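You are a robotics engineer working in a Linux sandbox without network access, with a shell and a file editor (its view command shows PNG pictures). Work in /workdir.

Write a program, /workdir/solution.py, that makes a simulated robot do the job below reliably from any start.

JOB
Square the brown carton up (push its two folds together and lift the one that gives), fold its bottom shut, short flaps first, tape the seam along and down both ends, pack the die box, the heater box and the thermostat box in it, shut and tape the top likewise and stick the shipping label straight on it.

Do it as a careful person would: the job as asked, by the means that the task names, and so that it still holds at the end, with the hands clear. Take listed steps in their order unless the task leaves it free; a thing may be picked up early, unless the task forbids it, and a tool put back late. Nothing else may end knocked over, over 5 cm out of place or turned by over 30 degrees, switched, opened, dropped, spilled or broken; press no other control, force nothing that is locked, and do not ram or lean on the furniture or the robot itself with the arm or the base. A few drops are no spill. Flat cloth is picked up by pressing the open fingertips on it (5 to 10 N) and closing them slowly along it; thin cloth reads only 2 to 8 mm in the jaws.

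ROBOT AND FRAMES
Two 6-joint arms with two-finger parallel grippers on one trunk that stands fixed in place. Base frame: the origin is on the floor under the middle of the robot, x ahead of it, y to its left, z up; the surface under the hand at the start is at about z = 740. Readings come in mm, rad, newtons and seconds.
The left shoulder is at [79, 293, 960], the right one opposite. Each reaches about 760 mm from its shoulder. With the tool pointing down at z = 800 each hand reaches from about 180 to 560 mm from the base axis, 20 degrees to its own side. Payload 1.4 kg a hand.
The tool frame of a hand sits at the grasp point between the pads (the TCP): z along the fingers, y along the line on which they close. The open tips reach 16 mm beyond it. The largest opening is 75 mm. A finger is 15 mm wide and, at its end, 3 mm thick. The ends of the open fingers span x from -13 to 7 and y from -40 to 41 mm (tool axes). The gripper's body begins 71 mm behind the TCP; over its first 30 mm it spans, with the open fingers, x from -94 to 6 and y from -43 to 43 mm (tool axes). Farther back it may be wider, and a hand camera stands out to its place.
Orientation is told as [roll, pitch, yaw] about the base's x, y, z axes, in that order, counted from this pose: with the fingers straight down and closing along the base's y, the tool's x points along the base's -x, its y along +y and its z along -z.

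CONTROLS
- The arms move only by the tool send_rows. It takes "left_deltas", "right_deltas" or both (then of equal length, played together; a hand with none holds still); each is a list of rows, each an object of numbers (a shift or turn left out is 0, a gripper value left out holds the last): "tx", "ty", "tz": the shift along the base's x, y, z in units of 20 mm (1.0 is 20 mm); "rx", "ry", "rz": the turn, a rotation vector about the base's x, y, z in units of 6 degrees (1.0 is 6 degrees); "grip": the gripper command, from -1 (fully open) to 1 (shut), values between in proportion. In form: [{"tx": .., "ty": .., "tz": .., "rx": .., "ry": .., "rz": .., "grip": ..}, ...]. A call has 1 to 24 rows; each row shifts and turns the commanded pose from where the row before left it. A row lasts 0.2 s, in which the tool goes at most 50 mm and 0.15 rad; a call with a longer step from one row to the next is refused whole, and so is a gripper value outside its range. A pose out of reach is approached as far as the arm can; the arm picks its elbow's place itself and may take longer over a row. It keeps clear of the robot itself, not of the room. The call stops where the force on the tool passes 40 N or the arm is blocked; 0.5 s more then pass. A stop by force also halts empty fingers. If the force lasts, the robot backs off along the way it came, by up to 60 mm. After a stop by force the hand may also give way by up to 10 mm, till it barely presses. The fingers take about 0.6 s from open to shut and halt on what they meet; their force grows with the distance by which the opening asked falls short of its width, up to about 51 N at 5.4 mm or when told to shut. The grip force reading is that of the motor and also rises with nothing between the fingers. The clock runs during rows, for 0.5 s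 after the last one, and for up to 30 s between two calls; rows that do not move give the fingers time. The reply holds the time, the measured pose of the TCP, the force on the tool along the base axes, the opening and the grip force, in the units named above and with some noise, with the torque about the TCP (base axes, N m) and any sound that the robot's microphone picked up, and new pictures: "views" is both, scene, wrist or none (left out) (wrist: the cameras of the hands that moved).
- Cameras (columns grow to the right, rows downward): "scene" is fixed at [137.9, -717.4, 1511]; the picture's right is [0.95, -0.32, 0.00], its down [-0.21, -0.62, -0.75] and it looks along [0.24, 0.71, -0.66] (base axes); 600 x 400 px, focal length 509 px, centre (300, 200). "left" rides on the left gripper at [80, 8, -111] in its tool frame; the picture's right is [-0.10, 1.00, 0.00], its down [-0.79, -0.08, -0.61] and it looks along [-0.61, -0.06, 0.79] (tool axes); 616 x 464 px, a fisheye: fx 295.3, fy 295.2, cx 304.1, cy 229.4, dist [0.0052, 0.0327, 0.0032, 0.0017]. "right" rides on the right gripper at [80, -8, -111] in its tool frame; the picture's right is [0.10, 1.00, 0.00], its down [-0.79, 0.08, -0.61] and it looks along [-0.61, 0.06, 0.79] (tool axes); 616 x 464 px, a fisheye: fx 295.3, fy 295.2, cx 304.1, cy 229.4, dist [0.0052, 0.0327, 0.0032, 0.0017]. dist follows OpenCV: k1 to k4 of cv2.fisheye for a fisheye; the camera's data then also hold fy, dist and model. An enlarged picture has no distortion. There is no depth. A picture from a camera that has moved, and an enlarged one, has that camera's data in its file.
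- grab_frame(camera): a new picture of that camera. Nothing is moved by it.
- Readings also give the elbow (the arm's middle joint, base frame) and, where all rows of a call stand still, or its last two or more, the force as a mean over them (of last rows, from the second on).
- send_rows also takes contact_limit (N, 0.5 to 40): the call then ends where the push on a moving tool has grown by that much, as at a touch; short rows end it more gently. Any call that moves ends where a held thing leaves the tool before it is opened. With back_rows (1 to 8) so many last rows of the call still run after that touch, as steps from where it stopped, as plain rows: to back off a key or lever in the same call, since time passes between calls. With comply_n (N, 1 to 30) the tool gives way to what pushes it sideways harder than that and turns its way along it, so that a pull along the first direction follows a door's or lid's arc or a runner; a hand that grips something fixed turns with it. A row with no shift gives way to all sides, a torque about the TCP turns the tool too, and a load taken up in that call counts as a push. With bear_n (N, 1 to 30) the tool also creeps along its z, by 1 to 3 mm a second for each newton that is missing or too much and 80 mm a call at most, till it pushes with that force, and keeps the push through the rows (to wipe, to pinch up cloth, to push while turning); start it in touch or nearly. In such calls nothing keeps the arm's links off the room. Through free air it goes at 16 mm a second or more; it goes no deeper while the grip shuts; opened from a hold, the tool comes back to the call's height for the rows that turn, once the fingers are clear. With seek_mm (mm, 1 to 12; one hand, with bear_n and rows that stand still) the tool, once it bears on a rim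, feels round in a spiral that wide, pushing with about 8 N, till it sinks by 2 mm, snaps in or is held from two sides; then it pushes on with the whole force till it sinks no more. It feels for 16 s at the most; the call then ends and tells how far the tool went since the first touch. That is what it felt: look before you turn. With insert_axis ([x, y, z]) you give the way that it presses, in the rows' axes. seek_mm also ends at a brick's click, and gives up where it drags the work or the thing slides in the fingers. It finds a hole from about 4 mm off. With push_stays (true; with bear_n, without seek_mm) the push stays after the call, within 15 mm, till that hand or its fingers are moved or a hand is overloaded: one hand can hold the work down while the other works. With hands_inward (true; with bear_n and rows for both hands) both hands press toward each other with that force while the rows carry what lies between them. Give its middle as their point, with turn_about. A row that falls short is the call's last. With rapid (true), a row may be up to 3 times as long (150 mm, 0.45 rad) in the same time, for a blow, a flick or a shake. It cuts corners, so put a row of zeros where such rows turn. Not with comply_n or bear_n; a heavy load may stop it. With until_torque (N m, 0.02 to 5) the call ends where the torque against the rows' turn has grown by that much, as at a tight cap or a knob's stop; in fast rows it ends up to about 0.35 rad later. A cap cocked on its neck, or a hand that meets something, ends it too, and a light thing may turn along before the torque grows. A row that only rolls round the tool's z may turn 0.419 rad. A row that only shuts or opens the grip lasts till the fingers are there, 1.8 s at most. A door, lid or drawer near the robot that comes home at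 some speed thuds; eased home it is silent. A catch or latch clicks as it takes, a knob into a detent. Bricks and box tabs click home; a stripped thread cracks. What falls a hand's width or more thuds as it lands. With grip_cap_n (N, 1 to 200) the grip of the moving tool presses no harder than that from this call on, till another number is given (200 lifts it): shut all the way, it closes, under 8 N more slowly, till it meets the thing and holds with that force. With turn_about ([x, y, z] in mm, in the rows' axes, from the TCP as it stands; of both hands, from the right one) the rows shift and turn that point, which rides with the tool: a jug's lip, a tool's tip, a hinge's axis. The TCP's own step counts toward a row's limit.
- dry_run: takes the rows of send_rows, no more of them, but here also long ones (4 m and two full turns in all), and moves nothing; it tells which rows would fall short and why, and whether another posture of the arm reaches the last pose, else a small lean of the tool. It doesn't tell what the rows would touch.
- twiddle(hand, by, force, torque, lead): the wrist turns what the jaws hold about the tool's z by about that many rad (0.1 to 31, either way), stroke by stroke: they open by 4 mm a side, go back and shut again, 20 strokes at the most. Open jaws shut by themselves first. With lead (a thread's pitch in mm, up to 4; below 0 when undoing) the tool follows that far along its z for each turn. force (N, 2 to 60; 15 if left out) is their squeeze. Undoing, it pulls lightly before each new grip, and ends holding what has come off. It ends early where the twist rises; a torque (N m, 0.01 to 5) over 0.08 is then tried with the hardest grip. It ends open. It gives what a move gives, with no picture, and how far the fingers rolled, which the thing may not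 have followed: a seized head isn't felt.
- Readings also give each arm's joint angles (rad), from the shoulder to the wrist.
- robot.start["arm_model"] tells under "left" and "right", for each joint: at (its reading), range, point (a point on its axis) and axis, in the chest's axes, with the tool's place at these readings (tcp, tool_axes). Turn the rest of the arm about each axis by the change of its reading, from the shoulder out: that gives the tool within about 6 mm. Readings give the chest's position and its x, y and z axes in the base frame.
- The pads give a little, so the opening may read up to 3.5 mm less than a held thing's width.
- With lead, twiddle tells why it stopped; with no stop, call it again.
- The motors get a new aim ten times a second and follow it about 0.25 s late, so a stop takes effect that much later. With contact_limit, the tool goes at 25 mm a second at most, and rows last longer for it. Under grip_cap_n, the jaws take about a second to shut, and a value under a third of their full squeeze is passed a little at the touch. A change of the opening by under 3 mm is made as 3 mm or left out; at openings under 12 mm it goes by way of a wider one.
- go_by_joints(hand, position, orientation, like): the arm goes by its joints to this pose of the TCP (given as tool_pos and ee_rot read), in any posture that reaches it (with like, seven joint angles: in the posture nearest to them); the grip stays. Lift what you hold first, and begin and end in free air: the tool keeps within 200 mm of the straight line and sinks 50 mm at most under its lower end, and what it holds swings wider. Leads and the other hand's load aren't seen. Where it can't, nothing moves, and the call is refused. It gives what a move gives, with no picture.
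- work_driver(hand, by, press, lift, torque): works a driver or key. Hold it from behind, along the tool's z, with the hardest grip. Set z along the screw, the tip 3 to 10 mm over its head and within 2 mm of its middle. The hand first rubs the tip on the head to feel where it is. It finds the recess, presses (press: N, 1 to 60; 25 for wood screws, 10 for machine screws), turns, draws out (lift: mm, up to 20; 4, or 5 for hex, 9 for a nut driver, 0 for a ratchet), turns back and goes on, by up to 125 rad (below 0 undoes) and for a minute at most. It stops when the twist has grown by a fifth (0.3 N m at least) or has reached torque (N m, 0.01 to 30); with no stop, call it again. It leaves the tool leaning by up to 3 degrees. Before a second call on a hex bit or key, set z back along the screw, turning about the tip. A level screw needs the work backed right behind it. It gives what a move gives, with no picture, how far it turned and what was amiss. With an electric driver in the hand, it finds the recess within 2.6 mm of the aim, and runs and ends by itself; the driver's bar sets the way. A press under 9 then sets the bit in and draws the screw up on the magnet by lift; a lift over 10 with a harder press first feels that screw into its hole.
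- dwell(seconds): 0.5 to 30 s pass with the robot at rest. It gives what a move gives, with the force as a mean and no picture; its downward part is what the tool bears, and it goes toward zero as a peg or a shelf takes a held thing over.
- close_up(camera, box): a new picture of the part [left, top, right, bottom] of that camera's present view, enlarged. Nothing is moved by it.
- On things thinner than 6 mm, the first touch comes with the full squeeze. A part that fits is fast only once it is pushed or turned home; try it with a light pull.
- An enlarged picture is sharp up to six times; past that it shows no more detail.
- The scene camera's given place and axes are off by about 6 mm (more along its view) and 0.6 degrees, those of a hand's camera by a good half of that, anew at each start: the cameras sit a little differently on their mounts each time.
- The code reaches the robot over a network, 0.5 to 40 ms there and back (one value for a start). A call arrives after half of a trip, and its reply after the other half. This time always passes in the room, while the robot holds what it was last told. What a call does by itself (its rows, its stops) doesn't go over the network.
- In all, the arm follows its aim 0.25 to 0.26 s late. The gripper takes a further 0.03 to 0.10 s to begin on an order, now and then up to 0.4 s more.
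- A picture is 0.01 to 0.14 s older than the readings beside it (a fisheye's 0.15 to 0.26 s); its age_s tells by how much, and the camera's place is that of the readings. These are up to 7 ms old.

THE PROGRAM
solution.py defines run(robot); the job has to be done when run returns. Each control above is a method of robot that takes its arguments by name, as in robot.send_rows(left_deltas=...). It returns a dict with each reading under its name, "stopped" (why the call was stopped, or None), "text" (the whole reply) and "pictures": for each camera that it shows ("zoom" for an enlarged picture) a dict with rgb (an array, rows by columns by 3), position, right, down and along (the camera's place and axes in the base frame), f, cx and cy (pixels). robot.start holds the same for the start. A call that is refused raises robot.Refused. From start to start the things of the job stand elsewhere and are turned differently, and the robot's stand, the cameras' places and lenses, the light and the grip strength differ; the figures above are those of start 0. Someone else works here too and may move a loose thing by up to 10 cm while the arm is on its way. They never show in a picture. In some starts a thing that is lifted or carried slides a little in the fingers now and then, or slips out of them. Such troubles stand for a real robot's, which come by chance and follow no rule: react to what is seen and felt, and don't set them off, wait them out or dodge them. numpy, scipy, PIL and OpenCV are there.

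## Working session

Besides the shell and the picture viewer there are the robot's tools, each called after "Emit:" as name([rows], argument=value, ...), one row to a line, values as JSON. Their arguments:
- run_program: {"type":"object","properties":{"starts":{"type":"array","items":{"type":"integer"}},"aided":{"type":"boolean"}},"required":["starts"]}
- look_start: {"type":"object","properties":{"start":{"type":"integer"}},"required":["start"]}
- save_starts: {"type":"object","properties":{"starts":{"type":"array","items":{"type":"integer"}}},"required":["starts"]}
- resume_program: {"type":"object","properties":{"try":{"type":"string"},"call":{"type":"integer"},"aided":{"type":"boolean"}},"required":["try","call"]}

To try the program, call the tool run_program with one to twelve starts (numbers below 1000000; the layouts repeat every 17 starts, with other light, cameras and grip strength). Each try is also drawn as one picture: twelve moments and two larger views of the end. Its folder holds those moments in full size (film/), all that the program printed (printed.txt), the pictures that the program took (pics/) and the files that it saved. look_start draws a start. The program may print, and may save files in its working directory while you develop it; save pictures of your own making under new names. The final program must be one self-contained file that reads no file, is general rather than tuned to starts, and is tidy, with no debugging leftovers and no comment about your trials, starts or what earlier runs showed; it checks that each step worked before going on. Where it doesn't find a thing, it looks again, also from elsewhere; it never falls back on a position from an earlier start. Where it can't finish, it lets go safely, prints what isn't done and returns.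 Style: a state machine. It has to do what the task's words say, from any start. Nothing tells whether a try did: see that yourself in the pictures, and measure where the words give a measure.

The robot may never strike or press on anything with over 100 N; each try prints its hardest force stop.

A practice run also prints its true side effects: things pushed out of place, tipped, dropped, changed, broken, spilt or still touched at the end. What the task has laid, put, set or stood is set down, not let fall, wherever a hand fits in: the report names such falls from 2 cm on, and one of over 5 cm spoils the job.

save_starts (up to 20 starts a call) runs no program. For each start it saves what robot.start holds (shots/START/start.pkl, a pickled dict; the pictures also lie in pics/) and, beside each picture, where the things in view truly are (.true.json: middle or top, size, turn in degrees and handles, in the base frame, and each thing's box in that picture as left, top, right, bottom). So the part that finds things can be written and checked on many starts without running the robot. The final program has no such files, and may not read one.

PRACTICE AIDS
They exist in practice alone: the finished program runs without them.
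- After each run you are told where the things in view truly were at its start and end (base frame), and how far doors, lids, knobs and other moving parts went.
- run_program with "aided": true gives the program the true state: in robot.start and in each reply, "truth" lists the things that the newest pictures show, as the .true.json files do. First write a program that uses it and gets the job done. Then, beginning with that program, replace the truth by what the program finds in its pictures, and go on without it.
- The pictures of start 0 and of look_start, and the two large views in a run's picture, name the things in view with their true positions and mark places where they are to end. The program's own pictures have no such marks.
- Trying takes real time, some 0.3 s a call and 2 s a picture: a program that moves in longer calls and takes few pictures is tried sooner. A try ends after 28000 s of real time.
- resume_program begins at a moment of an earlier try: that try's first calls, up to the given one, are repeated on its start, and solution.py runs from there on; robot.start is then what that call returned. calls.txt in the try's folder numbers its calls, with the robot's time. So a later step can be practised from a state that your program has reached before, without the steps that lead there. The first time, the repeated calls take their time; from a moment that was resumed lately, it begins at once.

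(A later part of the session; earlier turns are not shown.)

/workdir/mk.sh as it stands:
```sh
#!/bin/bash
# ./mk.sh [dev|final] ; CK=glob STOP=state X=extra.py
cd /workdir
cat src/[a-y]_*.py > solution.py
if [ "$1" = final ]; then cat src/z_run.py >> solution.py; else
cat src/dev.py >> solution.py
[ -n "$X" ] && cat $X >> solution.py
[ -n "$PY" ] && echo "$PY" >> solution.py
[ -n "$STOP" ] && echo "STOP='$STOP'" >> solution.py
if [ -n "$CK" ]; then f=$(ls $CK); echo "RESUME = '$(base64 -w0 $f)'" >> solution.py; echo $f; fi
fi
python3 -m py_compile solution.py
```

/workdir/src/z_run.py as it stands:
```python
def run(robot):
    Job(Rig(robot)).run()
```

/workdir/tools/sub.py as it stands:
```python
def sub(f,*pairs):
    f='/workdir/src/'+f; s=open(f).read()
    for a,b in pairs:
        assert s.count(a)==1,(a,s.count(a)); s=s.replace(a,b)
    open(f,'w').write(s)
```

```bash
cd /workdir && cat src/c_things.py src/f_sight.py
```

```text
# ---------------------------------------------------------------- the things

class Block:
    """A box, or a cylinder about its third axis; its paint tells how it looks."""
    RING = np.array([(cosd(a), sind(a), z) for a in range(0, 360, 18) for z in (-1, 1)])

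    def __init__(self, centre, size, paint=None, axes=np.eye(3), hull=CORNERS):
        self.centre, self.half, self.paint, self.axes, self.hull = V(*centre), V(*size)/2, paint, axes, hull

    def corners(self):
        return self.centre + (self.hull*self.half) @ self.axes.T

    def placed(self, p, R):
        return Block(p + R @ self.centre, 2*self.half, self.paint, R @ self.axes, self.hull)

    def distance(self, points):
        d = np.abs((points - self.centre) @ self.axes)
        if self.hull is self.RING:
            d[..., 0], d[..., 1] = np.hypot(d[..., 0], d[..., 1]), 0
        d = d - self.half
        return np.linalg.norm(np.maximum(d, 0), axis=-1) + np.minimum(d.max(-1), 0)


class Thing:
    """Something that rests on the table. Its state x is its place, its heading and what else may vary, each with a doubt.

    Its form is a list of blocks; where that is in doubt, forms lists those it may have. It looks the same after a turn by period;
    enough is the share of its edges that a picture has to show."""

    def __init__(self, form, period=360, enough=0.5, doubt=(15, 15, 10), weight=2.4):
        self.form, self.forms, self.period, self.enough, self.weight = form, [], period, enough, weight
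        self.doubt, self.x = V(*doubt), np.zeros(len(doubt))

    @property
    def place(self):
        return on_table(self.x)

    @property
    def axes(self):
        return rz(self.x[2])

    def adopt(self, x):
        self.x = x

    def variants(self):
        return [(form, self.x) for form in self.forms or [self.form]]

    def blocks(self, x=None):
        x = self.x if x is None else x
        return [part.placed(on_table(x), rz(x[2])) for part in self.form]

    def corners(self, x=None):
        return np.vstack([block.corners() for block in self.blocks(x)])

    def balls(self):
        """Centres and radii of balls that fill it, in its own axes."""
        found = []
        for part in self.form:
            radius = min(part.half.min(), 15)
            if radius > 5:
                points = grid(*(np.linspace(radius - half, half - radius, math.ceil(half/radius - 0.3)) for half in part.half))
                points = part.centre + points @ part.axes.T
                found += [(*p, radius + 2) for p in points[part.distance(points) < 5 - radius]]
        return np.array(found).reshape(-1, 4)


class Held(Thing):
    """Something in the fingers, with its origin and axes as they should be; x is its shift and turn in the tool's axes."""

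    def __init__(self, form, origin, axes, tcp, R, doubt):
        super().__init__(form, doubt=doubt)
        self.frames = origin, axes, tcp, R

    def pose(self, x):
        origin, axes, tcp, R = self.frames
        turn = exp_rot(R @ np.radians(x[3:]))
        return tcp + R @ x[:3] + turn @ (origin - tcp), turn @ axes

    def blocks(self, x=None):
        return [part.placed(*self.pose(self.x if x is None else x)) for part in self.form]


class Form(collections.namedtuple('Form', 'lying lower_shut flaps')):
    """The carton lies or stands, and its lower end is shut or not; flaps are the upper ones' angles: short -x, +x, long -y, +y."""
    OPEN, SHUT = (0,)*4, (90,)*4

    def folded(self, angle, *flaps):
        return self._replace(flaps=tuple(angle if k in flaps else old for k, old in enumerate(self.flaps)))


class Carton(Thing):
    """The carton. x also holds the angle between its walls, and how far the upper flaps are off the angles of its form.

    Where it lies, the upper flaps are those at its own -y. Where the angle between the walls is in doubt, skews lists some."""
    LONG, SHORT, WALL, FLAP, CARD = 200.0, 140.0, 101.0, 70.0, 4.0
    CREASES = 47, 47, 51, 51

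    def __init__(self):
        super().__init__(Form(True, False, Form.OPEN), 180, 0.4, (15, 15, 10, 0, 0, 0, 0, 0))
        self.x[3], self.skews = 2.0, ()

    def variants(self):
        return [(form, np.concatenate([x[:3], [skew], x[4:]])) for form, x in super().variants() for skew in self.skews or [x[3]]]

    def adopt(self, x):
        self.x = x*(np.arange(len(x)) < 4)

    def middle(self, x=None):
        """The middle of the walls."""
        x = self.x if x is None else x
        if self.form.lying:
            return on_table(x) + (self.CARD + self.SHORT/2*abs(sind(x[3])))*EZ
        return on_table(x) + (52 if self.form.lower_shut else 121)*EZ

    @property
    def top(self):
        return self.middle() + 53*EZ

    @property
    def flat(self):
        return self.form.lying and self.x[3] < 9

    def reach(self):
        """Half its length and half its width on the table."""
        return V(170 if self.flat else 104, 121 if self.form.lying else 74)

    def crease(self, flap):
        """The middle of an upper flap's crease, and the way from there across the standing carton."""
        inward = (1, -1)[flap % 2]*toward(self.x[2] + self.x[3]*(flap > 1))
        return self.middle() - ((self.LONG, self.SHORT)[flap > 1] + self.CARD)/2*inward + self.CREASES[flap]*EZ, inward

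    def blocks(self, x=None):
        x = self.x if x is None else x
        slant, parts = toward(x[3]), []
        for k, (along, width, across, depth) in enumerate([(slant, self.SHORT, EX, self.LONG)]*2 + [(EX, self.LONG, slant, self.SHORT)]*2):
            side = (-1, 1)[k % 2]
            out = cross(along, EZ)*side*(1 if k < 2 else -1)
            middle = side*depth/2*across + self.CARD/2*out
            parts.append(Block(middle, (width + 4, self.CARD, self.WALL), 'card', np.column_stack([along, out, EZ])))
            upper = self.form.flaps[k] + x[4 + k]*(0 if self.form.flaps == Form.SHUT else 2 if 30 < self.form.flaps[k] < 70 else 1)
            for end, angle in ((1, upper), (-1, 90*self.form.lower_shut)):
                flap = cosd(angle)*end*EZ - sind(angle)*out
                parts.append(Block(middle + self.CREASES[k]*end*EZ + self.FLAP/2*flap, (width - 5, self.CARD, self.FLAP), 'card',
                                   np.column_stack([along, cross(flap, along), flap])))
        R = rz(x[2]) @ rot(EX, 90) if self.form.lying else rz(x[2])
        return [part.placed(self.middle(x), R) for part in parts]


BOXES = {'heater box': [Block((0, 0, 18), (115, 46, 36)), Block((0, 0, 36), (115, 46, 0.1), 'pale'),
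                        Block((0, 0, 36), (96, 30, 0.1), 'ink')],
         'die box': [Block((0, 0, 20), (110, 52, 40), 'green')], 'thermostat box': [Block((0, 0, 19), (62, 46, 38), 'orange')]}
GUN = [Block((-86.7, -18.5, 29), (127, 20, 29), 'red'), Block((36.4, 9.2, 29), (106, 106, 48), 'orange', hull=Block.RING),
       Block((36.4, 9.2, 54), (74, 74, 1), 'hub', hull=Block.RING), Block((141, -50, 29), (25, 25, 52), 'dark', hull=Block.RING),
       Block((100, -35, 29), (80, 30, 48), None, rz(-20))]
TAPE = [GUN[1], Block((141, -50, 29), (25, 25, 48), 'orange', hull=Block.RING), Block((116, -30, 29), (83, 1, 48), 'orange', rz(-47))]
FEEDER = [Block((0, 30.3, 36.5), (119, 109, 73), 'dark'), Block((0, 0, 75), (76, 114, 0.2), 'white')]
LABEL = [Block((0, 0, 0), (76, 114, 0.2), 'white')]
SHEET = [Block((0, 0, 0), (420, 306, 1)), Block((101, -95, 1), (97, 68, 1), 'card'),
         Block((-97, -101, 1), (92, 70, 1), 'card', hull=Block.RING), Block((-45, 0, 1), (84, 62, 1), 'card', hull=Block.RING)]
LEAFLET = [part.placed(V(0, -20, 132), rot(EX, 60)) for part in SHEET]
FINGER = np.array([(6, 0, 16), (6, 3, 16), (-7, 0, 16), (6, 0, -10), (-18, 0, -10), (6, 8, -10)], float)


def things_of_the_job():
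    things = {'carton': Carton(), 'label feeder': Thing(FEEDER), 'tape gun': Thing(GUN)}
    return things | {name: Thing(form, 180, 0.65, weight=1.5) for name, form in reversed(BOXES.items())}


class Sight:
    """The cameras. They find the things, and their own errors and those of the arms.

    bias: the scene camera's shift and turn, then for each arm its joints' offsets, its shift and that of its camera."""
    REGION = V(150, -700), V(900, 480)
    FIRST = {LEFT: 6, RIGHT: 18}

    def __init__(self, rig, space):
        self.rig, self.space, self.things = rig, space, things_of_the_job()
        self.white = {camera: white_of(picture) for camera, picture in rig.now['pictures'].items()}
        root = np.diag([6, 6, 8, 0.01, 0.01, 0.01] + 2*[0.01, 0.012, 0.012, 0.05, 0.035, 0.035, 4, 4, 3, 4, 3, 5])
        for h, k in self.FIRST.items():
            root[k + 6:k + 9, k:k + 6] = -rig.arm[h].levers(rig.joints(h), TCP).T @ root[k:k + 6, k:k + 6]
        self.prior = self.bias, self.spread = np.zeros(len(root)), root @ root.T
        self.views = [self.view(camera, rig.now['pictures'][camera], True) for camera in ('scene', *HANDS)]
        self.wide = self.views[0]

    def view(self, camera, picture, check_mount=False, bare=None):
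        view = View(picture, self.white[camera], len(self.bias))
        if camera == 'scene':
            view.gain[:, :6] = np.eye(6)
        else:
            arm, q, k = self.rig.nominal[camera], self.rig.joints(camera), self.FIRST[camera]
            view.pivot, R = arm.pose(q)
            view.gain[:3, k + 9:k + 12] = R
            if check_mount:
                self.check_mount(view, R, self.rig.gap(camera))
            view.gain[:, k:k + 9] = np.block([[arm.levers(q, TCP).T, np.eye(3)], [arm.chain(q)[2].T, np.zeros((3, 3))]])
            view.doubt = V(1.3, 1.3, 1.3, 0.006, 0.006, 0.006)
        view.error = view.gain @ self.bias
        for h in HANDS:
            centres, radii = self.rig.arm[h].spheres(self.rig.joints(h))
            shown = np.ones(len(radii), bool)
            shown[Arm.HAND_BALLS:-Arm.LINKS] = h != bare
            shown[Arm.PALM:Arm.HAND_BALLS] = shown[-Arm.LINKS:] = h != camera
            view.hide(centres[shown], radii[shown] + 3)
        return view

    def check_mount(self, view, R, gap):
        """Learns how a hand's camera sits from where it shows the open fingers."""
        fingers = Thing([Block(view.pivot + R @ (side*gap/2*EY) - TABLE*EZ, (2, 2*side, 2), 'dark', R, FINGER) for side in (-1, 1)])
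        fingers.doubt, view.doubt = np.zeros(3), V(0.5, 0.5, 0.5, 0, 0, 0)
        fit = Fit([view], [fingers], *self.prior, (10, 6, 3, 2, 1.5))
        if fit.match > 0.55:
            self.bias, self.prior = self.bias + fit.bias - self.prior[0], (fit.bias, fit.spread)

    def take(self, camera, points=None, **how):
        """A new picture; of the scene camera, enlarged round these points. What the hands hold is left out, but for a bare one."""
        if camera == 'scene' and points is not None:
            uv, size = self.wide.project(points, self.bias[:6]), V(*self.wide.grey.shape[::-1])
            half = np.clip(((np.ptp(uv, axis=0) + 70)/size).max(), 0.25, 1)*size/2
            middle = np.clip((uv.min(0) + uv.max(0))/2, half, size - half)
            if half[0] < 0.42*size[0]:
                box = [round(v) for v in (*middle - half, *middle + half)]
                return self.view(camera, self.rig.call('close_up', camera=camera, box=box)['pictures']['zoom'], **how)
        return self.view(camera, self.rig.call('grab_frame', camera=camera)['pictures'][camera], **how)

    def search(self, view, name, low, high):
        """Seeks a thing between two corners of the table, and notes where and in which form it is."""
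        thing, found = self.things[name], []
        before = thing.form, thing.x
        for thing.form, thing.x in thing.variants():
            view.error = view.gain @ self.bias
            starts = likely_states(view, thing, low, high, self.space.blocks([name]))
            for state, score in [start for start in starts if start[1] > 0.25] + [(thing.x, 0.5)]*(name in self.space.things):
                fit = Fit([view], [thing], self.bias, self.spread, (14, 8, 5, 3, 3), [state])
                if fit.match > 0.72 and fit.sight > thing.enough:
                    found.append((fit.match + 0.4*score + 0.2*fit.sight, thing.form, fit.states[0]))
        view.error, (thing.form, thing.x) = view.gain @ self.bias, before
        if found:
            _, thing.form, state = max(found, key=lambda option: option[0])
            thing.adopt(state)
            self.space.things[name] = thing
        return bool(found)

    def calibrate(self, views, known, reach, trust):
        """Fits all the known things at once, and learns the errors from that."""
        things = list(self.space.things.values())
        fit = things and Fit(views, things, *known, reach, trust=trust, guess=self.bias)
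        if not fit or fit.match < 0.7 or fit.matched < 25:
            return False
        self.bias, self.spread = fit.bias, fit.spread
        for h, k in self.FIRST.items():
            self.rig.arm[h].offset, self.rig.arm[h].shift = fit.bias[k:k + 6], fit.bias[k + 6:k + 9]
        for thing, state in zip(things, fit.states):
            thing.adopt(state)
        return True

    def gather(self, view):
        """Learns from a view, and seeks in it what is still missing."""
        if view.doubt.any() and not self.calibrate([view], (self.bias, 2*self.spread), (35, 25, 15, 8, 5), 8):
            return
        self.views.append(view)
        for name, thing in self.things.items():
            fit = name in self.space.things and Fit([view], [thing], self.bias, self.spread, (6, 3))
            if not fit or fit.match < 0.6 and fit.sight > thing.enough:
                self.search(view, name, *self.REGION)
        self.calibrate(self.views, self.prior, (6, 3), 1)

    def survey(self):
        """Finds all the things, from the scene camera and from postures of the hands all over the table."""
        first, self.views = self.views, []
        self.gather(first[0])
        table = np.array([(x, y, TABLE) for x in (250, 400, 550) for y in range(-450, 301, 150)])
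        self.space.make_way(self.wide.eye, table)
        self.gather(self.take('scene'))
        for view in first[1:]:
            self.gather(view)
        for look in (((400, 200, 890, 0, 10), (330, -170, 860, 30, 0)), ((380, -10, 860, 30, 10), (400, -450, 890, 0, 10)),
                     ((440, -60, 870, 20, 35), (330, -400, 860, -20, 20)), ((300, 220, 900, -10, 0), (400, -230, 860, 25, 30))):
            self.space.travel(**{h: self.space.posture(h, V(x, y, z), rot(EX, -roll*self.rig.arm[h].side) @ rot(EY, -pitch) @ DOWN)
                                 for h, (x, y, z, roll, pitch) in zip(HANDS, look)})
            for h in HANDS:
                self.gather(self.take(h, check_mount=True))
        for x, y in ((230, 130), (240, 300), (560, 250), (600, 20), (420, 380), (280, -480), (500, -560), (260, -200)):
            h = LEFT if y > -100 else RIGHT
            if len(self.space.things) < len(self.things) and self.peek(h, V(x, y, TABLE + 60), 1):
                self.gather(self.take(h))
        missing = [name for name in self.things if name not in self.space.things]
        if missing:
            raise Trouble(f"can't find the {' and the '.join(missing)}")
        if not self.calibrate(self.views, self.prior, (4, 3, 3), 1):
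            raise Trouble("the pictures don't agree")
        self.turn_by_slots(self.things['carton'])
        self.find_leaflet()

    def find_leaflet(self):
        """The leaflet stands at the back and faces the robot; it is known by its drawings."""
        leaflet = Thing(LEAFLET, 90)
        leaflet.x[2] = -90
        leaflet.x, score = max((likely_states(view, leaflet, *self.REGION, self.space.blocks())[0] for view in self.views),
                               key=lambda found: found[1])
        if score > 0.45:
            self.space.things['leaflet'] = leaflet

    def turn_by_slots(self, carton):
        """The flat carton's heading runs from its short upper panel to its long one; the slots lie between them."""
        def darkness(side):
            lines = np.array([[(side*(u - 30), side*v, 10) for v in (*range(-112, -60, 6), *range(64, 116, 6))] for u in range(-8, 9)])
            total = 0
            for view in self.views:
                uv = view.project(carton.place + lines @ carton.axes.T)
                shade = (np.log(sample(view.grey, uv) + 0.05)*sample(view.whole, uv).min(0)).sum(1)
                total += np.median(shade) - shade.min()
            return total
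        carton.x[2] = wrap(carton.x[2] + 180*(darkness(-1) > darkness(1)))

    def peek(self, h, target, side):
        """Points a hand's camera at a place, from one side or the other."""
        arm = self.rig.arm[h]
        poses = [rz(heading(target - arm.base) + turn) @ rot(EX, roll) @ rot(EY, -pitch) @ DOWN
                 for pitch in (5, 20, 35, 50) for roll in (0, 20*side) for turn in (0, 35*side)]
        q, margin = (np.array(part) for part in zip(*(arm.solve(target - far*R[:, 2], R) for far in (170, 230) for R in poses)))
        worth = np.minimum(np.minimum(margin, self.space.room({h: q})), 20) - 0.1*np.arange(len(q))
        if worth.max() > 0:
            self.space.travel(**{h: q[np.argmax(worth)]})
        return worth.max() > 0

    def glances(self, points, camera, free):
        """Ever more laborious views of these points; only the free hands are moved for them."""
        if camera:
            yield self.take(camera)
        uv = self.wide.project(points, self.bias[:6])
        if ((uv > 0) & (uv < self.wide.grey.shape[::-1])).all(1).mean() > 0.6:
            if sum(self.space.hiding(h, self.rig.joints(h), self.wide.eye, points) for h in HANDS) < 0.3 or not free:
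                yield self.take('scene', points)
            if free:
                self.space.make_way(self.wide.eye, points, free)
                yield self.take('scene', points)
        middle = points.mean(0)
        for h in sorted(free, key=lambda h: norm(middle - self.rig.arm[h].base)):
            for side in (1, -1):
                if self.peek(h, middle, side):
                    yield self.take(h)

    def locate(self, name, camera=None, free=HANDS):
        """Finds a thing again; this hand's camera is tried first. Returns the view that shows it."""
        thing = self.things[name]
        before = thing.corners()
        for view in self.glances(before, camera, free):
            if self.search(view, name, thing.x[:2] - 150, thing.x[:2] + 150):
                return view
        self.space.make_way(self.wide.eye, before, free)
        view = self.take('scene')
        expect(self.search(view, name, *self.REGION), f"can't find the {name}")
        return view

    def check_hold(self, h, form, origin, axes, doubt, *cameras):
        """Where the thing in a hand truly is: its origin and axes, given as they should be; None if it doesn't show there."""
        thing = Held(form, origin, axes, *self.rig.pose(h), doubt)
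        fit = Fit([self.take(camera, thing.corners(), bare=h) for camera in cameras], [thing], self.bias, self.spread)
        return thing.pose(fit.states[0]) if fit.match > 0.5 and fit.matched > 12 else None

    def shows(self, view, paint, points):
        """The share of those of these points in sight that have this paint."""
        uv = view.project(points)[None]
        seen = sample(view.whole, uv) > 0.9
        expect(seen.mean() > 0.5, 'the view is blocked')
        return float((sample(view.paint(paint), uv)[seen] > 0.4).mean())

    def recheck(self, name, *cameras, tolerance=14):
        """A last look before a thing is touched: is it still where it was?"""
        thing = self.things[name]
        views, fits = [self.take(camera, thing.corners()) for camera in cameras], []
        for thing.form in thing.forms or [thing.form]:
            fits.append((Fit(views, [thing], self.bias, self.spread, (18, 10, 6, 3, 3), trust=2), thing.form))
        fit, thing.form = max(fits, key=lambda option: option[0].match)
        expect(fit.match > 0.55 or fit.sight < 0.1, f'the {name} is no longer where it was')
        if fit.matched > 25:
            before = thing.x
            thing.adopt(fit.states[0])
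            expect(norm((thing.x - before)[:3]) < tolerance, f'the {name} has moved')
        return fit
```

```bash
cd /workdir && cat src/d_space.py && sed -n 1,113p src/a_geo.py | grep -n "def \|^[A-Z]" && cat tools/dry.py tools/lg.sh tools/l.sh tools/v.py
```

```text
# ---------------------------------------------------------------- free space

class Space:
    """Plans the arms' ways among the things that are known."""

    def __init__(self, rig):
        self.rig, self.arm, self.things = rig, rig.arm, {}
        chest = V(*rig.now['chest position'])
        self.body = [Block(chest - 390*EZ, (392, 1100, 600)), Block(chest - 260*EZ, (216, 1000, 600))]
        self.room_parts = [Block((500, 0, TABLE - 200), (2000, 3000, 400))]
        self.random = np.random.default_rng(0)

    def blocks(self, without=()):
        return [block for name, thing in self.things.items() if name not in without for block in thing.blocks()]

    def distance(self, points, without=()):
        """From each point to the nearest thing."""
        return np.min([block.distance(points) for block in self.blocks(without)], 0)

    def clearance(self, h, q, gap=None, without=(), touching=(), tips=True):
        """Least distance from an arm in these postures to the things, the table and the robot's body.

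        The things without are left out; those that it is touching don't count for the fingers, nor does anything for loose tips."""
        centres, radii = self.arm[h].spheres(q, gap)
        body = [Block(block.centre, 2*(block.half + self.rig.berth)) for block in self.body]
        parts = [(body, slice(7 - Arm.LINKS)), (self.blocks([*without, *touching]) + self.room_parts, slice(0 if tips else Arm.TIPS, None)),
                 ([block for name in touching for block in self.things[name].blocks()], slice(Arm.FINGERS, None))]
        return np.min([(block.distance(centres[..., balls, :]) - radii[balls]).min(-1) for blocks, balls in parts for block in blocks], 0)

    def apart(self, left, right, gaps=(None, None)):
        """Least distance between the arms in these postures."""
        (a, ra), (b, rb) = self.arm[LEFT].spheres(left, gaps[0]), self.arm[RIGHT].spheres(right, gaps[1])
        square = dot(a, a)[..., :, None] + dot(b, b)[..., None, :] - 2*a @ np.swapaxes(b, -1, -2)
        return (np.sqrt(np.maximum(square, 0)) - ra[:, None] - rb).min((-1, -2))

    def room(self, moving, gap=None):
        """Clearance of the moving arms, also from each other."""
        q = {h: moving.get(h, self.arm[h].q) for h in HANDS}
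        least = self.apart(q[LEFT], q[RIGHT]) - 25
        for h in moving:
            least = np.minimum(least, self.clearance(h, q[h]))
        return least

    def free(self, start, end, need):
        """Is the straight way by the joints clear? Near its ends less room will do."""
        n = 2 + int(max(np.abs(end[h] - start[h]).max() for h in end)/0.05)
        s = np.linspace(0, 1, n)
        room = self.room({h: start[h] + s[:, None]*(end[h] - start[h]) for h in end})
        steps = np.arange(n)
        return bool((room >= np.minimum(need, np.minimum(room[0] + 3*steps, room[-1] + 3*steps[::-1]) - 2)).all())

    def route(self, h, end):
        """Postures that lead one arm to a posture."""
        arm = self.arm[h]
        start = arm.q
        for need in (25, 12):
            if self.free({h: start}, {h: end}, need):
                return [end]
            share = self.random.uniform(size=(600, 1))
            vias = start + share*(end - start) + self.random.normal(size=(600, 6))*0.35*self.random.uniform(0.3, 1.5, (600, 1))
            vias = vias[arm.margin(vias) > 10]
            vias = vias[self.room({h: vias}) > need + 10]
            vias = sorted(vias, key=lambda q: norm(q - start) + norm(q - end))[:80]
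            first, second = [], []
            for via in vias:
                there, onward = self.free({h: start}, {h: via}, need), self.free({h: via}, {h: end}, need)
                if there and onward:
                    return [via, end]
                first += [via]*there
                second += [via]*onward
            pairs = sorted(((a, b) for a in first[:12] for b in second[:12]), key=lambda pair: norm(pair[0] - pair[1]))
            for a, b in pairs[:40]:
                if self.free({h: a}, {h: b}, need):
                    return [a, b, end]
        return None

    def travel(self, gaps={}, **ends):
        """Takes the named arms to these postures: together if that is clear, else one by one."""
        ends = {h: q for h, q in ends.items() if np.abs(q - self.arm[h].q).max() > 0.005 or h in gaps}
        if ends and self.free({h: self.arm[h].q for h in ends}, ends, 25):
            return self.rig.move(**{h: Goal(q=q, gap=gaps.get(h)) for h, q in ends.items()})
        while ends:
            for h in ends:
                way = self.route(h, ends[h]) if self.room({h: ends[h]}) > -15 else None
                if way is not None:
                    self.rig.move(**{h: [Goal(q=q, gap=gaps.get(h)) for q in way]})
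                    del ends[h]
                    break
            else:
                raise Trouble(f"no free way for the {' or '.join(ends)} arm")

    def rate(self, h, at, R, point=TIP, **how):
        """How well poses are reached: the lesser of the joints' margin (degrees) and the clearance (mm)."""
        q, margin = self.arm[h].solve(at - R @ point, R)
        return np.minimum(margin, self.clearance(h, q, **how) + 5)

    def approach(self, **goals):
        """Takes the named hands to goals in free air."""
        self.travel({h: goal.gap for h, goal in goals.items() if goal.gap is not None},
                    **{h: self.posture(h, goal.at, goal.R, goal.point) for h, goal in goals.items()})

    def posture(self, h, at, R, point=TIP):
        q, margin = self.arm[h].solve(at - R @ point, R)
        if margin < -5:
            raise Trouble(f'out of reach for the {h} arm')
        return q

    def hiding(self, h, q, eye, points):
        """The share of these points that an arm hides from a camera."""
        centres, radii = self.arm[h].spheres(q)
        sight, offset = unit(points - eye), centres - eye
        along = offset @ sight.T
        hit = (dot(offset, offset)[..., None] - along**2 < (radii[:, None] + 8)**2) & (along < np.linalg.norm(points - eye, axis=1))
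        return hit.any(-2).mean(-1)

    def make_way(self, eye, points, hands=HANDS, berth=0):
        """Takes the arms out of a camera's sight of these points, and at least a berth away from them."""
        ends = {}
        for h in hands:
            arm = self.arm[h]
            turns = (0, 20) if h == LEFT else (-100, -80, -60, -40, -20, 0, 20)
            q = np.radians([(turn, lift, bend, np.clip(pitch - lift - bend, -70, 70), 90, 0) for turn in turns
                            for lift in (-40, -20, 0, 20) for bend in (60, 80, 100, 120) for pitch in (120, 160)])
            q[:, 5] = np.clip(arm.q[5], -0.8, 0.8)
            q = np.vstack([arm.q, q])
            near = np.linalg.norm((arm.spheres(q)[0] - points.mean(0))*FLAT, axis=-1).min(1) < berth
            cost = np.abs(q - arm.q).max(1) + 12*self.hiding(h, q, eye, points) + 10*near
            ends[h] = q[np.argmin(cost + 20*((self.room({h: q}) < 30) | (arm.margin(q) < 8)))]
        self.travel(**ends)
8:EX, EY, EZ = np.eye(3)
9:FLAT = np.array([1.0, 1.0, 0.0])
10:DOWN = np.diag([-1.0, 1.0, -1.0])
11:HANDS = LEFT, RIGHT = ('left', 'right')
12:OTHER = {LEFT: RIGHT, RIGHT: LEFT}
13:TABLE = 740.0
14:TCP, TIP = np.zeros(3), 16*EZ
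15:TOUCH = np.zeros(3)
16:CORNERS = np.array([(x, y, z) for x in (-1, 1) for y in (-1, 1) for z in (-1, 1)], float)
22:    def __init__(self, why, remedy=None):
27:def expect(condition, otherwise, remedy=None):
32:def V(*values):
36:def norm(v):
40:def unit(v):
44:def dot(a, b):
48:def cross(a, b):
52:def sind(a):
56:def cosd(a):
60:def tand(a):
64:def heading(v):
68:def toward(degrees):
72:def wrap(a, period=360.0):
76:def exp_rot(v):
80:def log_rot(R):
84:def rot(axis, degrees):
88:def rz(degrees):
92:def frame(z, y=None, x=None):
99:def on_table(p):
105:def grid(*axes):
110:def turns(degrees):
exec(open('/workdir/tools/lay.py').read().split("if __name__")[0]); exec(open('/workdir/tools/fake.py').read())
import collections, traceback
from multiprocessing import Pool
cv2.setNumThreads(1)
class FakeSight:
    def __init__(s,rig,space): s.things=things_of_the_job(); s.space=space
    def locate(s,name,*a,**k):
        t=s.space.things[name]=s.things[name]
        if getattr(t,"skews",0): t.x[3]=85
    def recheck(s,*a,**k): pass
    def check_hold(s,*a): return None
    def shows(s,*a): return 1
    def __getattr__(s,n): return lambda *a,**k: None
    wide=type('W',(),dict(eye=V(138,-717,1511)))
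Sight=FakeSight
def expect(c,o,r=None):
    if not c and ('no room' in o or 'no way' in o): raise Trouble(o)
class FRig(Rig):
    def move(s,**kw):
        Rig.move(s,**kw); J=s.job
        s.worst=min(s.worst,s.margin)
        if s.margin<4: J.note+=f' <{list(kw)[0][0]}{traceback.extract_stack()[-2].name}:{traceback.extract_stack()[-2].lineno} {s.margin:.0f}>'
        s.near=min(s.near,float(J.space.apart(s.arm[LEFT].q,s.arm[RIGHT].q)))
    def gap(s,h):
        g=Rig.gap(s,h); return s.want.get(h,0) if g<1 else g
    def joints(s,h): return s.arm[h].q if hasattr(s.arm[h],'q') else Rig.joints(s,h)
def make(s,seed=None):
    rig=FRig(Fake(s)); rig.want={}; J=Job(rig); rig.job=J; J.tries=1; L=layout(s)
    if 'tape gun' not in L:
        L['tape gun']=things_of_the_job()['tape gun']; c=L['carton'].corners(); L['tape gun'].x=V(L['carton'].x[0]+30,c[:,1].min()-100,15)
    if 'leaflet' not in L: L['leaflet']=Thing(LEAFLET); L['leaflet'].x=V(max(690,L['carton'].corners()[:,0].max()+115),-170,-90)
    for n,t in L.items():
        if n in J.things: J.things[n].x=t.x; t=J.things[n]
        J.space.things[n]=t
    take=J.grasp
    def take2(h,name,grip):
        rig.want[h]=grip.width; J.note+=f' {name[:2]}(c{grip.cost:.0f})'*(name!='tape gun'); take(h,name,grip)
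    let=J.let_go
    def let2(h,gap): rig.want[h]=0; return let(h,gap)
    J.lower=lambda h,goals:(rig.move(**{h:goals}),0)[1]
    J.grasp=take2; J.let_go=let2; J.note=''
    J.measure_table(); return J
def dry(s,stop='done',state='ready_gun'):
    J=make(s); rig=J.rig; o=f'{s}:'; pics=[]
    while state!=stop:
        rig.worst=rig.near=99; t0=time.time(); J.note=''
        try: new=getattr(J,state)()
        except Trouble as e: o+=f' [{state} TROUBLE {e} @{traceback.extract_tb(e.__traceback__)[-2].name}]'; new=stop
        o+=f' {state[:6]}{state[-2:]}{J.note} m{rig.worst:.0f}'+(f' a{rig.near:.0f}' if rig.near<60 else '')+(f' {time.time()-t0:.0f}s' if time.time()-t0>8 else '')+';'
        if new=='square_up':
            c=Carton(); c.x[:3]=J.flat_place
            pics.append(plan_pic(J.space.things,f'{s} {J.flat_place} {J.bench}',[('blue',b) for b in c.blocks()[::3]]))
        state=new
    return o+f' t={rig.now["clock"]:.0f}',pics
if __name__=='__main__':
    ss=[int(a) for a in sys.argv[1:]] or range(17); P=[]
    for o,p in Pool(2).imap(dry,ss): print(o); P+=p
    if P: mont(P,4,432)
#!/bin/bash
# lg.sh runs/NNN_startS : states, troubles, sightings
grep -E "^===|TROUBLE|LOCATE|RECHECK|HOLD|SHOWS|TEXT|MARGIN|REALIGN" $1/log.txt | sed -e 's/\. */ /g' -e 's/  */ /g' | cut -c1-${2:-170}
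#!/bin/bash
# l.sh RUN FROM TO [width]: compact log between two call numbers
awk -v a=$2 -v b=$3 '/^\[[0-9]+\]/{n=substr($1,2)+0} n>=a && n<=b' runs/$1*/log.txt | sed -E -e 's/<[a-z_]+:[0-9]+//g' -e 's/ +/ /g' -e 's/\[ /[/g' -e 's/([0-9])\.[0-9]+/\1/g' -e 's/\. / /g' -e 's/\.\]/]/g' -e 's/-0([] ])/0\1/g' | cut -c1-${4:-190} | uniq
exec(open('/workdir/tools/sv.py').read())
import sys
d=glob.glob('/workdir/runs/'+sys.argv[1]+'*')[0]
ims=[]
for k in map(int,sys.argv[2:]):
    job,v=shot(d,k); im=draw(v,job.carton.blocks()); cv2.putText(im,str(k),(5,25),0,0.8,(255,255,0),2); ims.append(im)
sheet(ims)
```

```bash
cd /workdir && python3 - <<'E'
exec(open('tools/sub.py').read())
sub('c_things',("return self.form.lying and self.x[3] < 9","return bool(self.form.lying and self.x[3] < 9)"))
E
time python3 tools/dry.py 0 2>&1 | tail -30
```

```text
multiprocessing.pool.RemoteTraceback: 
"""
Traceback (most recent call last):
  File "/workdir/tools/dry.py", line 47, in dry
    try: new=getattr(J,state)()
             ~~~~~~~~~~~~~~~~^^
  File "<string>", line 216, in square_up
  File "<string>", line 135, in shift_carton
  File "<string>", line 78, in clamp
TypeError: The numpy boolean negative, the `-` operator, is not supported, use the `~` operator or the logical_not function instead.
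"""

The above exception was the direct cause of the following exception:

Traceback (most recent call last):
  File "/workdir/tools/dry.py", line 57, in <module>
    for o,p in Pool(2).imap(dry,ss): print(o); P+=p
               ~~~~~~~~~~~~^^^^^^^^
TypeError: The numpy boolean negative, the `-` operator, is not supported, use the `~` operator or the logical_not function instead.Traceback (most recent call last):
  File "<stdin>", line 2, in <module>
  File "<string>", line 2, in sub
FileNotFoundError: [Errno 2] No such file or directory: '/workdir/src/c_things'

real	0m6.727s
user	0m5.509s
sys	0m0.330s
```

```bash
cd /workdir && cat tools/sub.py && python3 - <<'E'
exec(open('tools/sub.py').read())
sub('c_things.py',("return self.form.lying and self.x[3] < 9","return bool(self.form.lying and self.x[3] < 9)"))
E
time python3 tools/dry.py 0 2>&1 | tail -30
```

```text
def sub(f,*pairs):
    f='/workdir/src/'+f; s=open(f).read()
    for a,b in pairs:
        assert s.count(a)==1,(a,s.count(a)); s=s.replace(a,b)
    open(f,'w').write(s)
0: ready_un m31; make_rom th(c0) m29; make_rom m99; squareup m19; squareup m99; stand_up m17; fold_sap m21; fold_sap m25; creaseps m30; fold_lap m23 a54; fold_lap m25; tape_end m26 a50; check_pe m90; tape_end m19 a50; check_pe m90; tip_over m23; stand_up m29; packck di(c0) m21; packck he(c0) m10; packck th(c0) m11; fold_sap m23; fold_sap m41; creaseps m45; fold_lap m17; fold_lap m26; tape_end m26 a50; check_pe m90; tape_end <lgo:67 -3> <lgo:67 -3> <lgo:67 -1> <lgo:67 0> <lgo:67 4> m-3 a50; check_pe m90; stick_el m18; returnun m36; returnun m90; t=891
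real	0m34.174s
user	0m32.269s
sys	0m0.656s
```

```bash
cd /workdir && PY="MAXT=3" ./mk.sh
```

```text
(no output)
```

Emit:
run_program(starts=[0,1,2,11], aided=true)

```text
start 0: the program ran to its end; ended at 968 s after 580 calls; force stops 0; side effects: sc carton is still touched; sc carton back top is still touched; picture: runs/076_start0/film.png
truly, at the start (base frame, mm): brown carton middle [304.0, -127.0, 742.0], turned -30.0 degrees; die box middle [359.0, 264.0, 760.0], turned -163.0 degrees; brown carton inside top [281.0, -166.0, 813.0], turned -30.0 degrees; heater box middle [245.0, 66.0, 758.0], turned -157.0 degrees; thermostat box middle [384.0, 99.0, 759.0], turned -127.0 degrees; shipping label middle [517.0, 127.0, 815.0], turned -104.0 degrees; brown carton back wall middle [425.0, -198.0, 751.0], turned to 178.0 degrees (shut 90.0, open 0.0); brown carton back bottom flap middle [381.0, -272.0, 751.0], turned to 0.0 degrees (shut 90.0, open 0.0); brown carton front bottom flap middle [260.0, -202.0, 742.0], turned to 0.0 degrees (shut 90.0, open 0.0); brown carton left wall middle [278.0, -112.0, 748.0], turned to 2.0 degrees (shut 90.0, open 0.0); brown carton left bottom flap middle [236.0, -183.0, 748.0], turned to 0.0 degrees (shut 90.0, open 0.0); brown carton back top flap middle [468.0, -124.0, 751.0], turned to 0.0 degrees (shut 90.0, open 0.0); brown carton front top flap middle [348.0, -53.0, 742.0], turned to 0.0 degrees (shut 90.0, open 0.0); brown carton left top flap middle [320.0, -41.0, 748.0], turned to 0.0 degrees (shut 90.0, open 0.0); label feeder middle [542.0, 121.0, 777.0], turned -104.0 degrees; red tape gun middle [414.0, -441.0, 769.0], turned 30.0 degrees
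truly, at the end (base frame, mm): brown carton middle [344.0, -181.0, 792.0], turned 137.0 degrees; die box middle [390.0, -71.0, 767.0], turned 132.0 degrees; shipping label middle [517.0, 127.0, 815.0], turned -104.0 degrees; brown carton back top flap middle [431.0, -85.0, 876.0], turned to 24.1 degrees (shut 90.0, open 0.0); brown carton front top flap middle [363.0, -161.0, 866.0], turned to 49.0 degrees (shut 90.0, open 0.0); brown carton right top flap middle [344.0, -82.0, 842.0], turned to 86.0 degrees (shut 90.0, open 0.0); brown carton back wall middle [441.0, -74.0, 792.0], turned to 90.9 degrees (shut 90.0, open 0.0); brown carton left top flap middle [441.0, -173.0, 841.0], turned to 87.3 degrees (shut 90.0, open 0.0); brown carton front bottom flap middle [369.0, -155.0, 742.0], turned to 90.0 degrees (shut 90.0, open 0.0); brown carton right wall middle [318.0, -58.0, 792.0], turned to 89.1 degrees (shut 90.0, open 0.0); brown carton left wall middle [467.0, -197.0, 792.0], turned to 89.1 degrees (shut 90.0, open 0.0); label feeder middle [542.0, 121.0, 777.0], turned -104.0 degrees; leaflet middle [699.0, -225.0, 873.0], turned -90.0 degrees; red tape gun middle [435.0, -530.0, 769.0], turned 44.0 degrees
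truly, parts that move: brown carton back wall turns from 90 (shut) to 0 (open) degrees: 178 at the start, 45 to 178 on the way, 90.9 at the end; brown carton back bottom flap turns from 90 (shut) to 0 (open) degrees: 0 at the start, -1 to 90.3 on the way, 90 at the end; brown carton front bottom flap turns from 90 (shut) to 0 (open) degrees: 0 at the start, -1.5 to 90.4 on the way, 90 at the end; brown carton left wall turns from 90 (shut) to 0 (open) degrees: 2 at the start, 2 to 135 on the way, 89.1 at the end; brown carton left bottom flap turns from 90 (shut) to 0 (open) degrees: 0 at the start, 0 to 141.4 on the way, 89.7 at the end; brown carton back top flap turns from 90 (shut) to 0 (open) degrees: 0 at the start, -0.7 to 24.1 on the way, 24.1 at the end; brown carton front top flap turns from 90 (shut) to 0 (open) degrees: 0 at the start, -0.7 to 90.3 on the way, 49 at the end; brown carton left top flap turns from 90 (shut) to 0 (open) degrees: 0 at the start, 0 to 138.5 on the way, 87.3 at the end
square up: the carton isn't between the fingers
square up: the folds aren't between the fingers
fold long flap: the flap doesn't give
calls 580 t 968

start 1: the program ran to its end; ended at 156 s after 112 calls; force stops 0; side effects: sc carton back is still touched; picture: runs/076_start1/film.png
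truly, at the start (base frame, mm): die box middle [400.0, 52.0, 760.0], turned 10.0 degrees; brown carton inside top [439.0, -148.0, 813.0], turned -108.0 degrees; heater box middle [386.0, 271.0, 758.0], turned 19.0 degrees; thermostat box middle [522.0, 66.0, 759.0], turned 10.0 degrees; shipping label middle [509.0, 266.0, 815.0], turned -96.0 degrees; brown carton left bottom flap middle [412.0, -108.0, 748.0], turned to 0.0 degrees (shut 90.0, open 0.0); brown carton front bottom flap middle [399.0, -135.0, 742.0], turned to 0.0 degrees (shut 90.0, open 0.0); brown carton back bottom flap middle [356.0, -268.0, 751.0], turned to 0.0 degrees (shut 90.0, open 0.0); brown carton left wall middle [491.0, -133.0, 748.0], turned to 2.0 degrees (shut 90.0, open 0.0); brown carton back wall middle [438.0, -295.0, 751.0], turned to 178.0 degrees (shut 90.0, open 0.0); label feeder middle [535.0, 263.0, 777.0], turned -96.0 degrees; brown carton left top flap middle [569.0, -159.0, 748.0], turned to 0.0 degrees (shut 90.0, open 0.0); brown carton front top flap middle [563.0, -189.0, 742.0], turned to 0.0 degrees (shut 90.0, open 0.0); brown carton back top flap middle [520.0, -322.0, 751.0], turned to 0.0 degrees (shut 90.0, open 0.0)
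truly, at the end (base frame, mm): brown carton middle [402.0, -86.0, 745.0], turned -91.0 degrees; die box middle [382.0, 141.0, 760.0], turned -1.0 degrees; brown carton inside top [358.0, -88.0, 817.0], turned -91.0 degrees; heater box middle [386.0, 271.0, 758.0], turned 19.0 degrees; thermostat box middle [520.0, 117.0, 759.0], turned 58.0 degrees; shipping label middle [509.0, 266.0, 815.0], turned -96.0 degrees; brown carton right wall middle [399.0, -256.0, 742.0], turned to 2.0 degrees (shut 90.0, open 0.0); brown carton back wall middle [399.0, -226.0, 749.0], turned to 178.0 degrees (shut 90.0, open 0.0); brown carton right bottom flap middle [317.0, -254.0, 742.0], turned to -0.0 degrees (shut 90.0, open 0.0); brown carton left wall middle [403.0, -56.0, 753.0], turned to 2.0 degrees (shut 90.0, open 0.0); brown carton back bottom flap middle [313.0, -224.0, 749.0], turned to 0.0 degrees (shut 90.0, open 0.0); brown carton back top flap middle [486.0, -228.0, 749.0], turned to 0.0 degrees (shut 90.0, open 0.0); brown carton left top flap middle [485.0, -58.0, 753.0], turned to 0.0 degrees (shut 90.0, open 0.0); brown carton left bottom flap middle [320.0, -55.0, 753.0], turned to 0.0 degrees (shut 90.0, open 0.0); brown carton front top flap middle [488.0, -88.0, 745.0], turned to 0.0 degrees (shut 90.0, open 0.0); brown carton front bottom flap middle [316.0, -84.0, 745.0], turned to 0.2 degrees (shut 90.0, open 0.0)
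truly, parts that move: brown carton left bottom flap turns from 90 (shut) to 0 (open) degrees: 0 at the start, 0 to 0 on the way, 0 at the end; brown carton front bottom flap turns from 90 (shut) to 0 (open) degrees: 0 at the start, 0 to 0.2 on the way, 0.2 at the end; brown carton back bottom flap turns from 90 (shut) to 0 (open) degrees: 0 at the start, 0 to 0 on the way, 0 at the end; brown carton left wall turns from 90 (shut) to 0 (open) degrees: 2 at the start, 2 to 2 on the way, 2 at the end; brown carton back wall turns from 90 (shut) to 0 (open) degrees: 178 at the start, 178 to 178 on the way, 178 at the end; brown carton left top flap turns from 90 (shut) to 0 (open) degrees: 0 at the start, 0 to 0 on the way, 0 at the end; brown carton front top flap turns from 90 (shut) to 0 (open) degrees: 0 at the start, 0 to 0 on the way, 0 at the end; brown carton back top flap turns from 90 (shut) to 0 (open) degrees: 0 at the start, 0 to 0 on the way, 0 at the end
make room: the thermostat box is no longer where it was
square up: the carton isn't between the fingers
square up: the carton doesn't open
calls 112 t 156

start 2: the program ran to its end; ended at 570 s after 351 calls; force stops 0; side effects: none; picture: runs/076_start2/film.png
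truly, at the start (base frame, mm): brown carton middle [430.0, -14.0, 742.0], turned -98.0 degrees; die box middle [592.0, 103.0, 760.0], turned -47.0 degrees; brown carton inside top [386.0, -8.0, 813.0], turned -98.0 degrees; heater box middle [343.0, 170.0, 758.0], turned -16.0 degrees; thermostat box middle [296.0, 374.0, 759.0], turned -28.0 degrees; shipping label middle [463.0, 330.0, 815.0], turned -116.0 degrees; red tape gun middle [392.0, -423.0, 769.0], turned 6.0 degrees; label feeder middle [486.0, 319.0, 777.0], turned -116.0 degrees; brown carton left bottom flap middle [353.0, 26.0, 748.0], turned to 0.0 degrees (shut 90.0, open 0.0); brown carton left wall middle [434.0, 16.0, 748.0], turned to 2.0 degrees (shut 90.0, open 0.0); brown carton front bottom flap middle [345.0, -3.0, 742.0], turned to 0.0 degrees (shut 90.0, open 0.0); brown carton right bottom flap middle [326.0, -172.0, 744.0], turned to -0.0 degrees (shut 90.0, open 0.0); brown carton right wall middle [408.0, -183.0, 744.0], turned to 2.0 degrees (shut 90.0, open 0.0); brown carton back bottom flap middle [327.0, -142.0, 751.0], turned to 0.0 degrees (shut 90.0, open 0.0); brown carton left top flap middle [516.0, 5.0, 748.0], turned to 0.0 degrees (shut 90.0, open 0.0); brown carton back wall middle [412.0, -153.0, 751.0], turned to 178.0 degrees (shut 90.0, open 0.0)
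truly, at the end (base frame, mm): brown carton middle [335.0, -128.0, 792.0], turned 89.0 degrees; die box middle [592.0, 103.0, 760.0], turned -47.0 degrees; heater box middle [343.0, 170.0, 758.0], turned -16.0 degrees; thermostat box middle [296.0, 374.0, 759.0], turned -28.0 degrees; shipping label middle [463.0, 330.0, 815.0], turned -116.0 degrees; brown carton left top flap middle [405.0, -228.0, 875.0], turned to 1.2 degrees (shut 90.0, open 0.0); brown carton right top flap middle [409.0, -26.0, 875.0], turned to 1.2 degrees (shut 90.0, open 0.0); brown carton front top flap middle [335.0, -128.0, 879.0], turned to 0.6 degrees (shut 90.0, open 0.0); brown carton right wall middle [410.0, -26.0, 792.0], turned to 88.2 degrees (shut 90.0, open 0.0); brown carton left wall middle [405.0, -229.0, 792.0], turned to 88.2 degrees (shut 90.0, open 0.0); brown carton back top flap middle [478.0, -127.0, 879.0], turned to 0.6 degrees (shut 90.0, open 0.0); brown carton right bottom flap middle [410.0, -61.0, 746.0], turned to 90.0 degrees (shut 90.0, open 0.0); brown carton left bottom flap middle [404.0, -194.0, 746.0], turned to 90.0 degrees (shut 90.0, open 0.0); brown carton back wall middle [479.0, -127.0, 792.0], turned to 91.8 degrees (shut 90.0, open 0.0); brown carton front bottom flap middle [371.0, -129.0, 742.0], turned to 90.3 degrees (shut 90.0, open 0.0); brown carton back bottom flap middle [443.0, -126.0, 742.0], turned to 90.3 degrees (shut 90.0, open 0.0)
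truly, parts that move: brown carton left bottom flap turns from 90 (shut) to 0 (open) degrees: 0 at the start, 0 to 140.3 on the way, 90 at the end; brown carton left wall turns from 90 (shut) to 0 (open) degrees: 2 at the start, 2 to 135 on the way, 88.2 at the end; brown carton front bottom flap turns from 90 (shut) to 0 (open) degrees: 0 at the start, -0.2 to 90.4 on the way, 90.3 at the end; brown carton right bottom flap turns from 90 (shut) to 0 (open) degrees: -0 at the start, -0 to 139.8 on the way, 90 at the end; brown carton right wall turns from 90 (shut) to 0 (open) degrees: 2 at the start, 2 to 135 on the way, 88.2 at the end; brown carton back bottom flap turns from 90 (shut) to 0 (open) degrees: 0 at the start, -0.5 to 90.3 on the way, 90.3 at the end; brown carton left top flap turns from 90 (shut) to 0 (open) degrees: 0 at the start, 0 to 11.9 on the way, 1.2 at the end; brown carton back wall turns from 90 (shut) to 0 (open) degrees: 178 at the start, 45 to 178 on the way, 91.8 at the end
stand up: the carton isn't between the fingers
tip over: the carton doesn't lie down
tip over: the carton doesn't lie down
calls 351 t 570

start 11: the program ran to its end; ended at 569 s after 343 calls; force stops 0; side effects: none; picture: runs/076_start11/film.png
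truly, at the start (base frame, mm): die box middle [212.0, 156.0, 760.0], turned -121.0 degrees; brown carton inside top [430.0, -81.0, 813.0], turned 179.0 degrees; heater box middle [341.0, 222.0, 758.0], turned -165.0 degrees; thermostat box middle [443.0, 64.0, 759.0], turned -47.0 degrees; shipping label middle [460.0, 195.0, 815.0], turned -90.0 degrees; brown carton back wall middle [289.0, -122.0, 751.0], turned to 178.0 degrees (shut 90.0, open 0.0); brown carton back bottom flap middle [291.0, -36.0, 751.0], turned to 0.0 degrees (shut 90.0, open 0.0); label feeder middle [486.0, 195.0, 777.0], turned -90.0 degrees; brown carton back top flap middle [287.0, -208.0, 751.0], turned to 0.0 degrees (shut 90.0, open 0.0); brown carton left wall middle [459.0, -126.0, 748.0], turned to 2.0 degrees (shut 90.0, open 0.0); brown carton front bottom flap middle [431.0, -39.0, 742.0], turned to 0.0 degrees (shut 90.0, open 0.0); brown carton front top flap middle [427.0, -212.0, 742.0], turned to 0.0 degrees (shut 90.0, open 0.0); brown carton left bottom flap middle [461.0, -44.0, 748.0], turned to 0.0 degrees (shut 90.0, open 0.0); brown carton left top flap middle [457.0, -209.0, 748.0], turned to 0.0 degrees (shut 90.0, open 0.0); red tape gun middle [364.0, -466.0, 769.0], turned 10.0 degrees; leaflet middle [729.0, -170.0, 873.0], turned -90.0 degrees
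truly, at the end (base frame, mm): brown carton middle [437.0, -79.0, 861.0], turned 135.0 degrees; die box middle [212.0, 156.0, 760.0], turned -121.0 degrees; brown carton inside top [386.0, -130.0, 906.0], turned 135.0 degrees; heater box middle [341.0, 222.0, 758.0], turned -165.0 degrees; thermostat box middle [358.0, 125.0, 759.0], turned -74.0 degrees; shipping label middle [459.0, 197.0, 815.0], turned -91.0 degrees; red tape gun middle [410.0, -515.0, 769.0], turned 45.0 degrees; brown carton right bottom flap middle [337.0, -82.0, 908.0], turned to 90.0 degrees (shut 90.0, open 0.0); brown carton left wall middle [457.0, -200.0, 861.0], turned to 88.3 degrees (shut 90.0, open 0.0); brown carton left top flap middle [457.0, -200.0, 779.0], turned to 0.0 degrees (shut 90.0, open 0.0); brown carton back wall middle [333.0, -178.0, 861.0], turned to 91.7 degrees (shut 90.0, open 0.0); brown carton back top flap middle [333.0, -177.0, 775.0], turned to 1.4 degrees (shut 90.0, open 0.0); brown carton front bottom flap middle [412.0, -104.0, 912.0], turned to 90.3 degrees (shut 90.0, open 0.0); brown carton right wall middle [312.0, -56.0, 861.0], turned to 88.3 degrees (shut 90.0, open 0.0); brown carton left bottom flap middle [432.0, -174.0, 908.0], turned to 90.0 degrees (shut 90.0, open 0.0)
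truly, parts that move: brown carton back wall turns from 90 (shut) to 0 (open) degrees: 178 at the start, 45 to 178 on the way, 91.7 at the end; brown carton back bottom flap turns from 90 (shut) to 0 (open) degrees: 0 at the start, 0 to 90.4 on the way, 89.9 at the end; brown carton back top flap turns from 90 (shut) to 0 (open) degrees: 0 at the start, 0 to 4.7 on the way, 1.4 at the end; brown carton left wall turns from 90 (shut) to 0 (open) degrees: 2 at the start, 2 to 135 on the way, 88.3 at the end; brown carton front bottom flap turns from 90 (shut) to 0 (open) degrees: 0 at the start, 0 to 90.4 on the way, 90.3 at the end; brown carton front top flap turns from 90 (shut) to 0 (open) degrees: 0 at the start, -0.3 to 2.6 on the way, 0.3 at the end; brown carton left bottom flap turns from 90 (shut) to 0 (open) degrees: 0 at the start, 0 to 142.3 on the way, 90 at the end; brown carton left top flap turns from 90 (shut) to 0 (open) degrees: 0 at the start, 0 to 0 on the way, 0 at the end
square up: the carton isn't between the fingers
check tape: the tape isn't on the seam
calls 343 t 569
```

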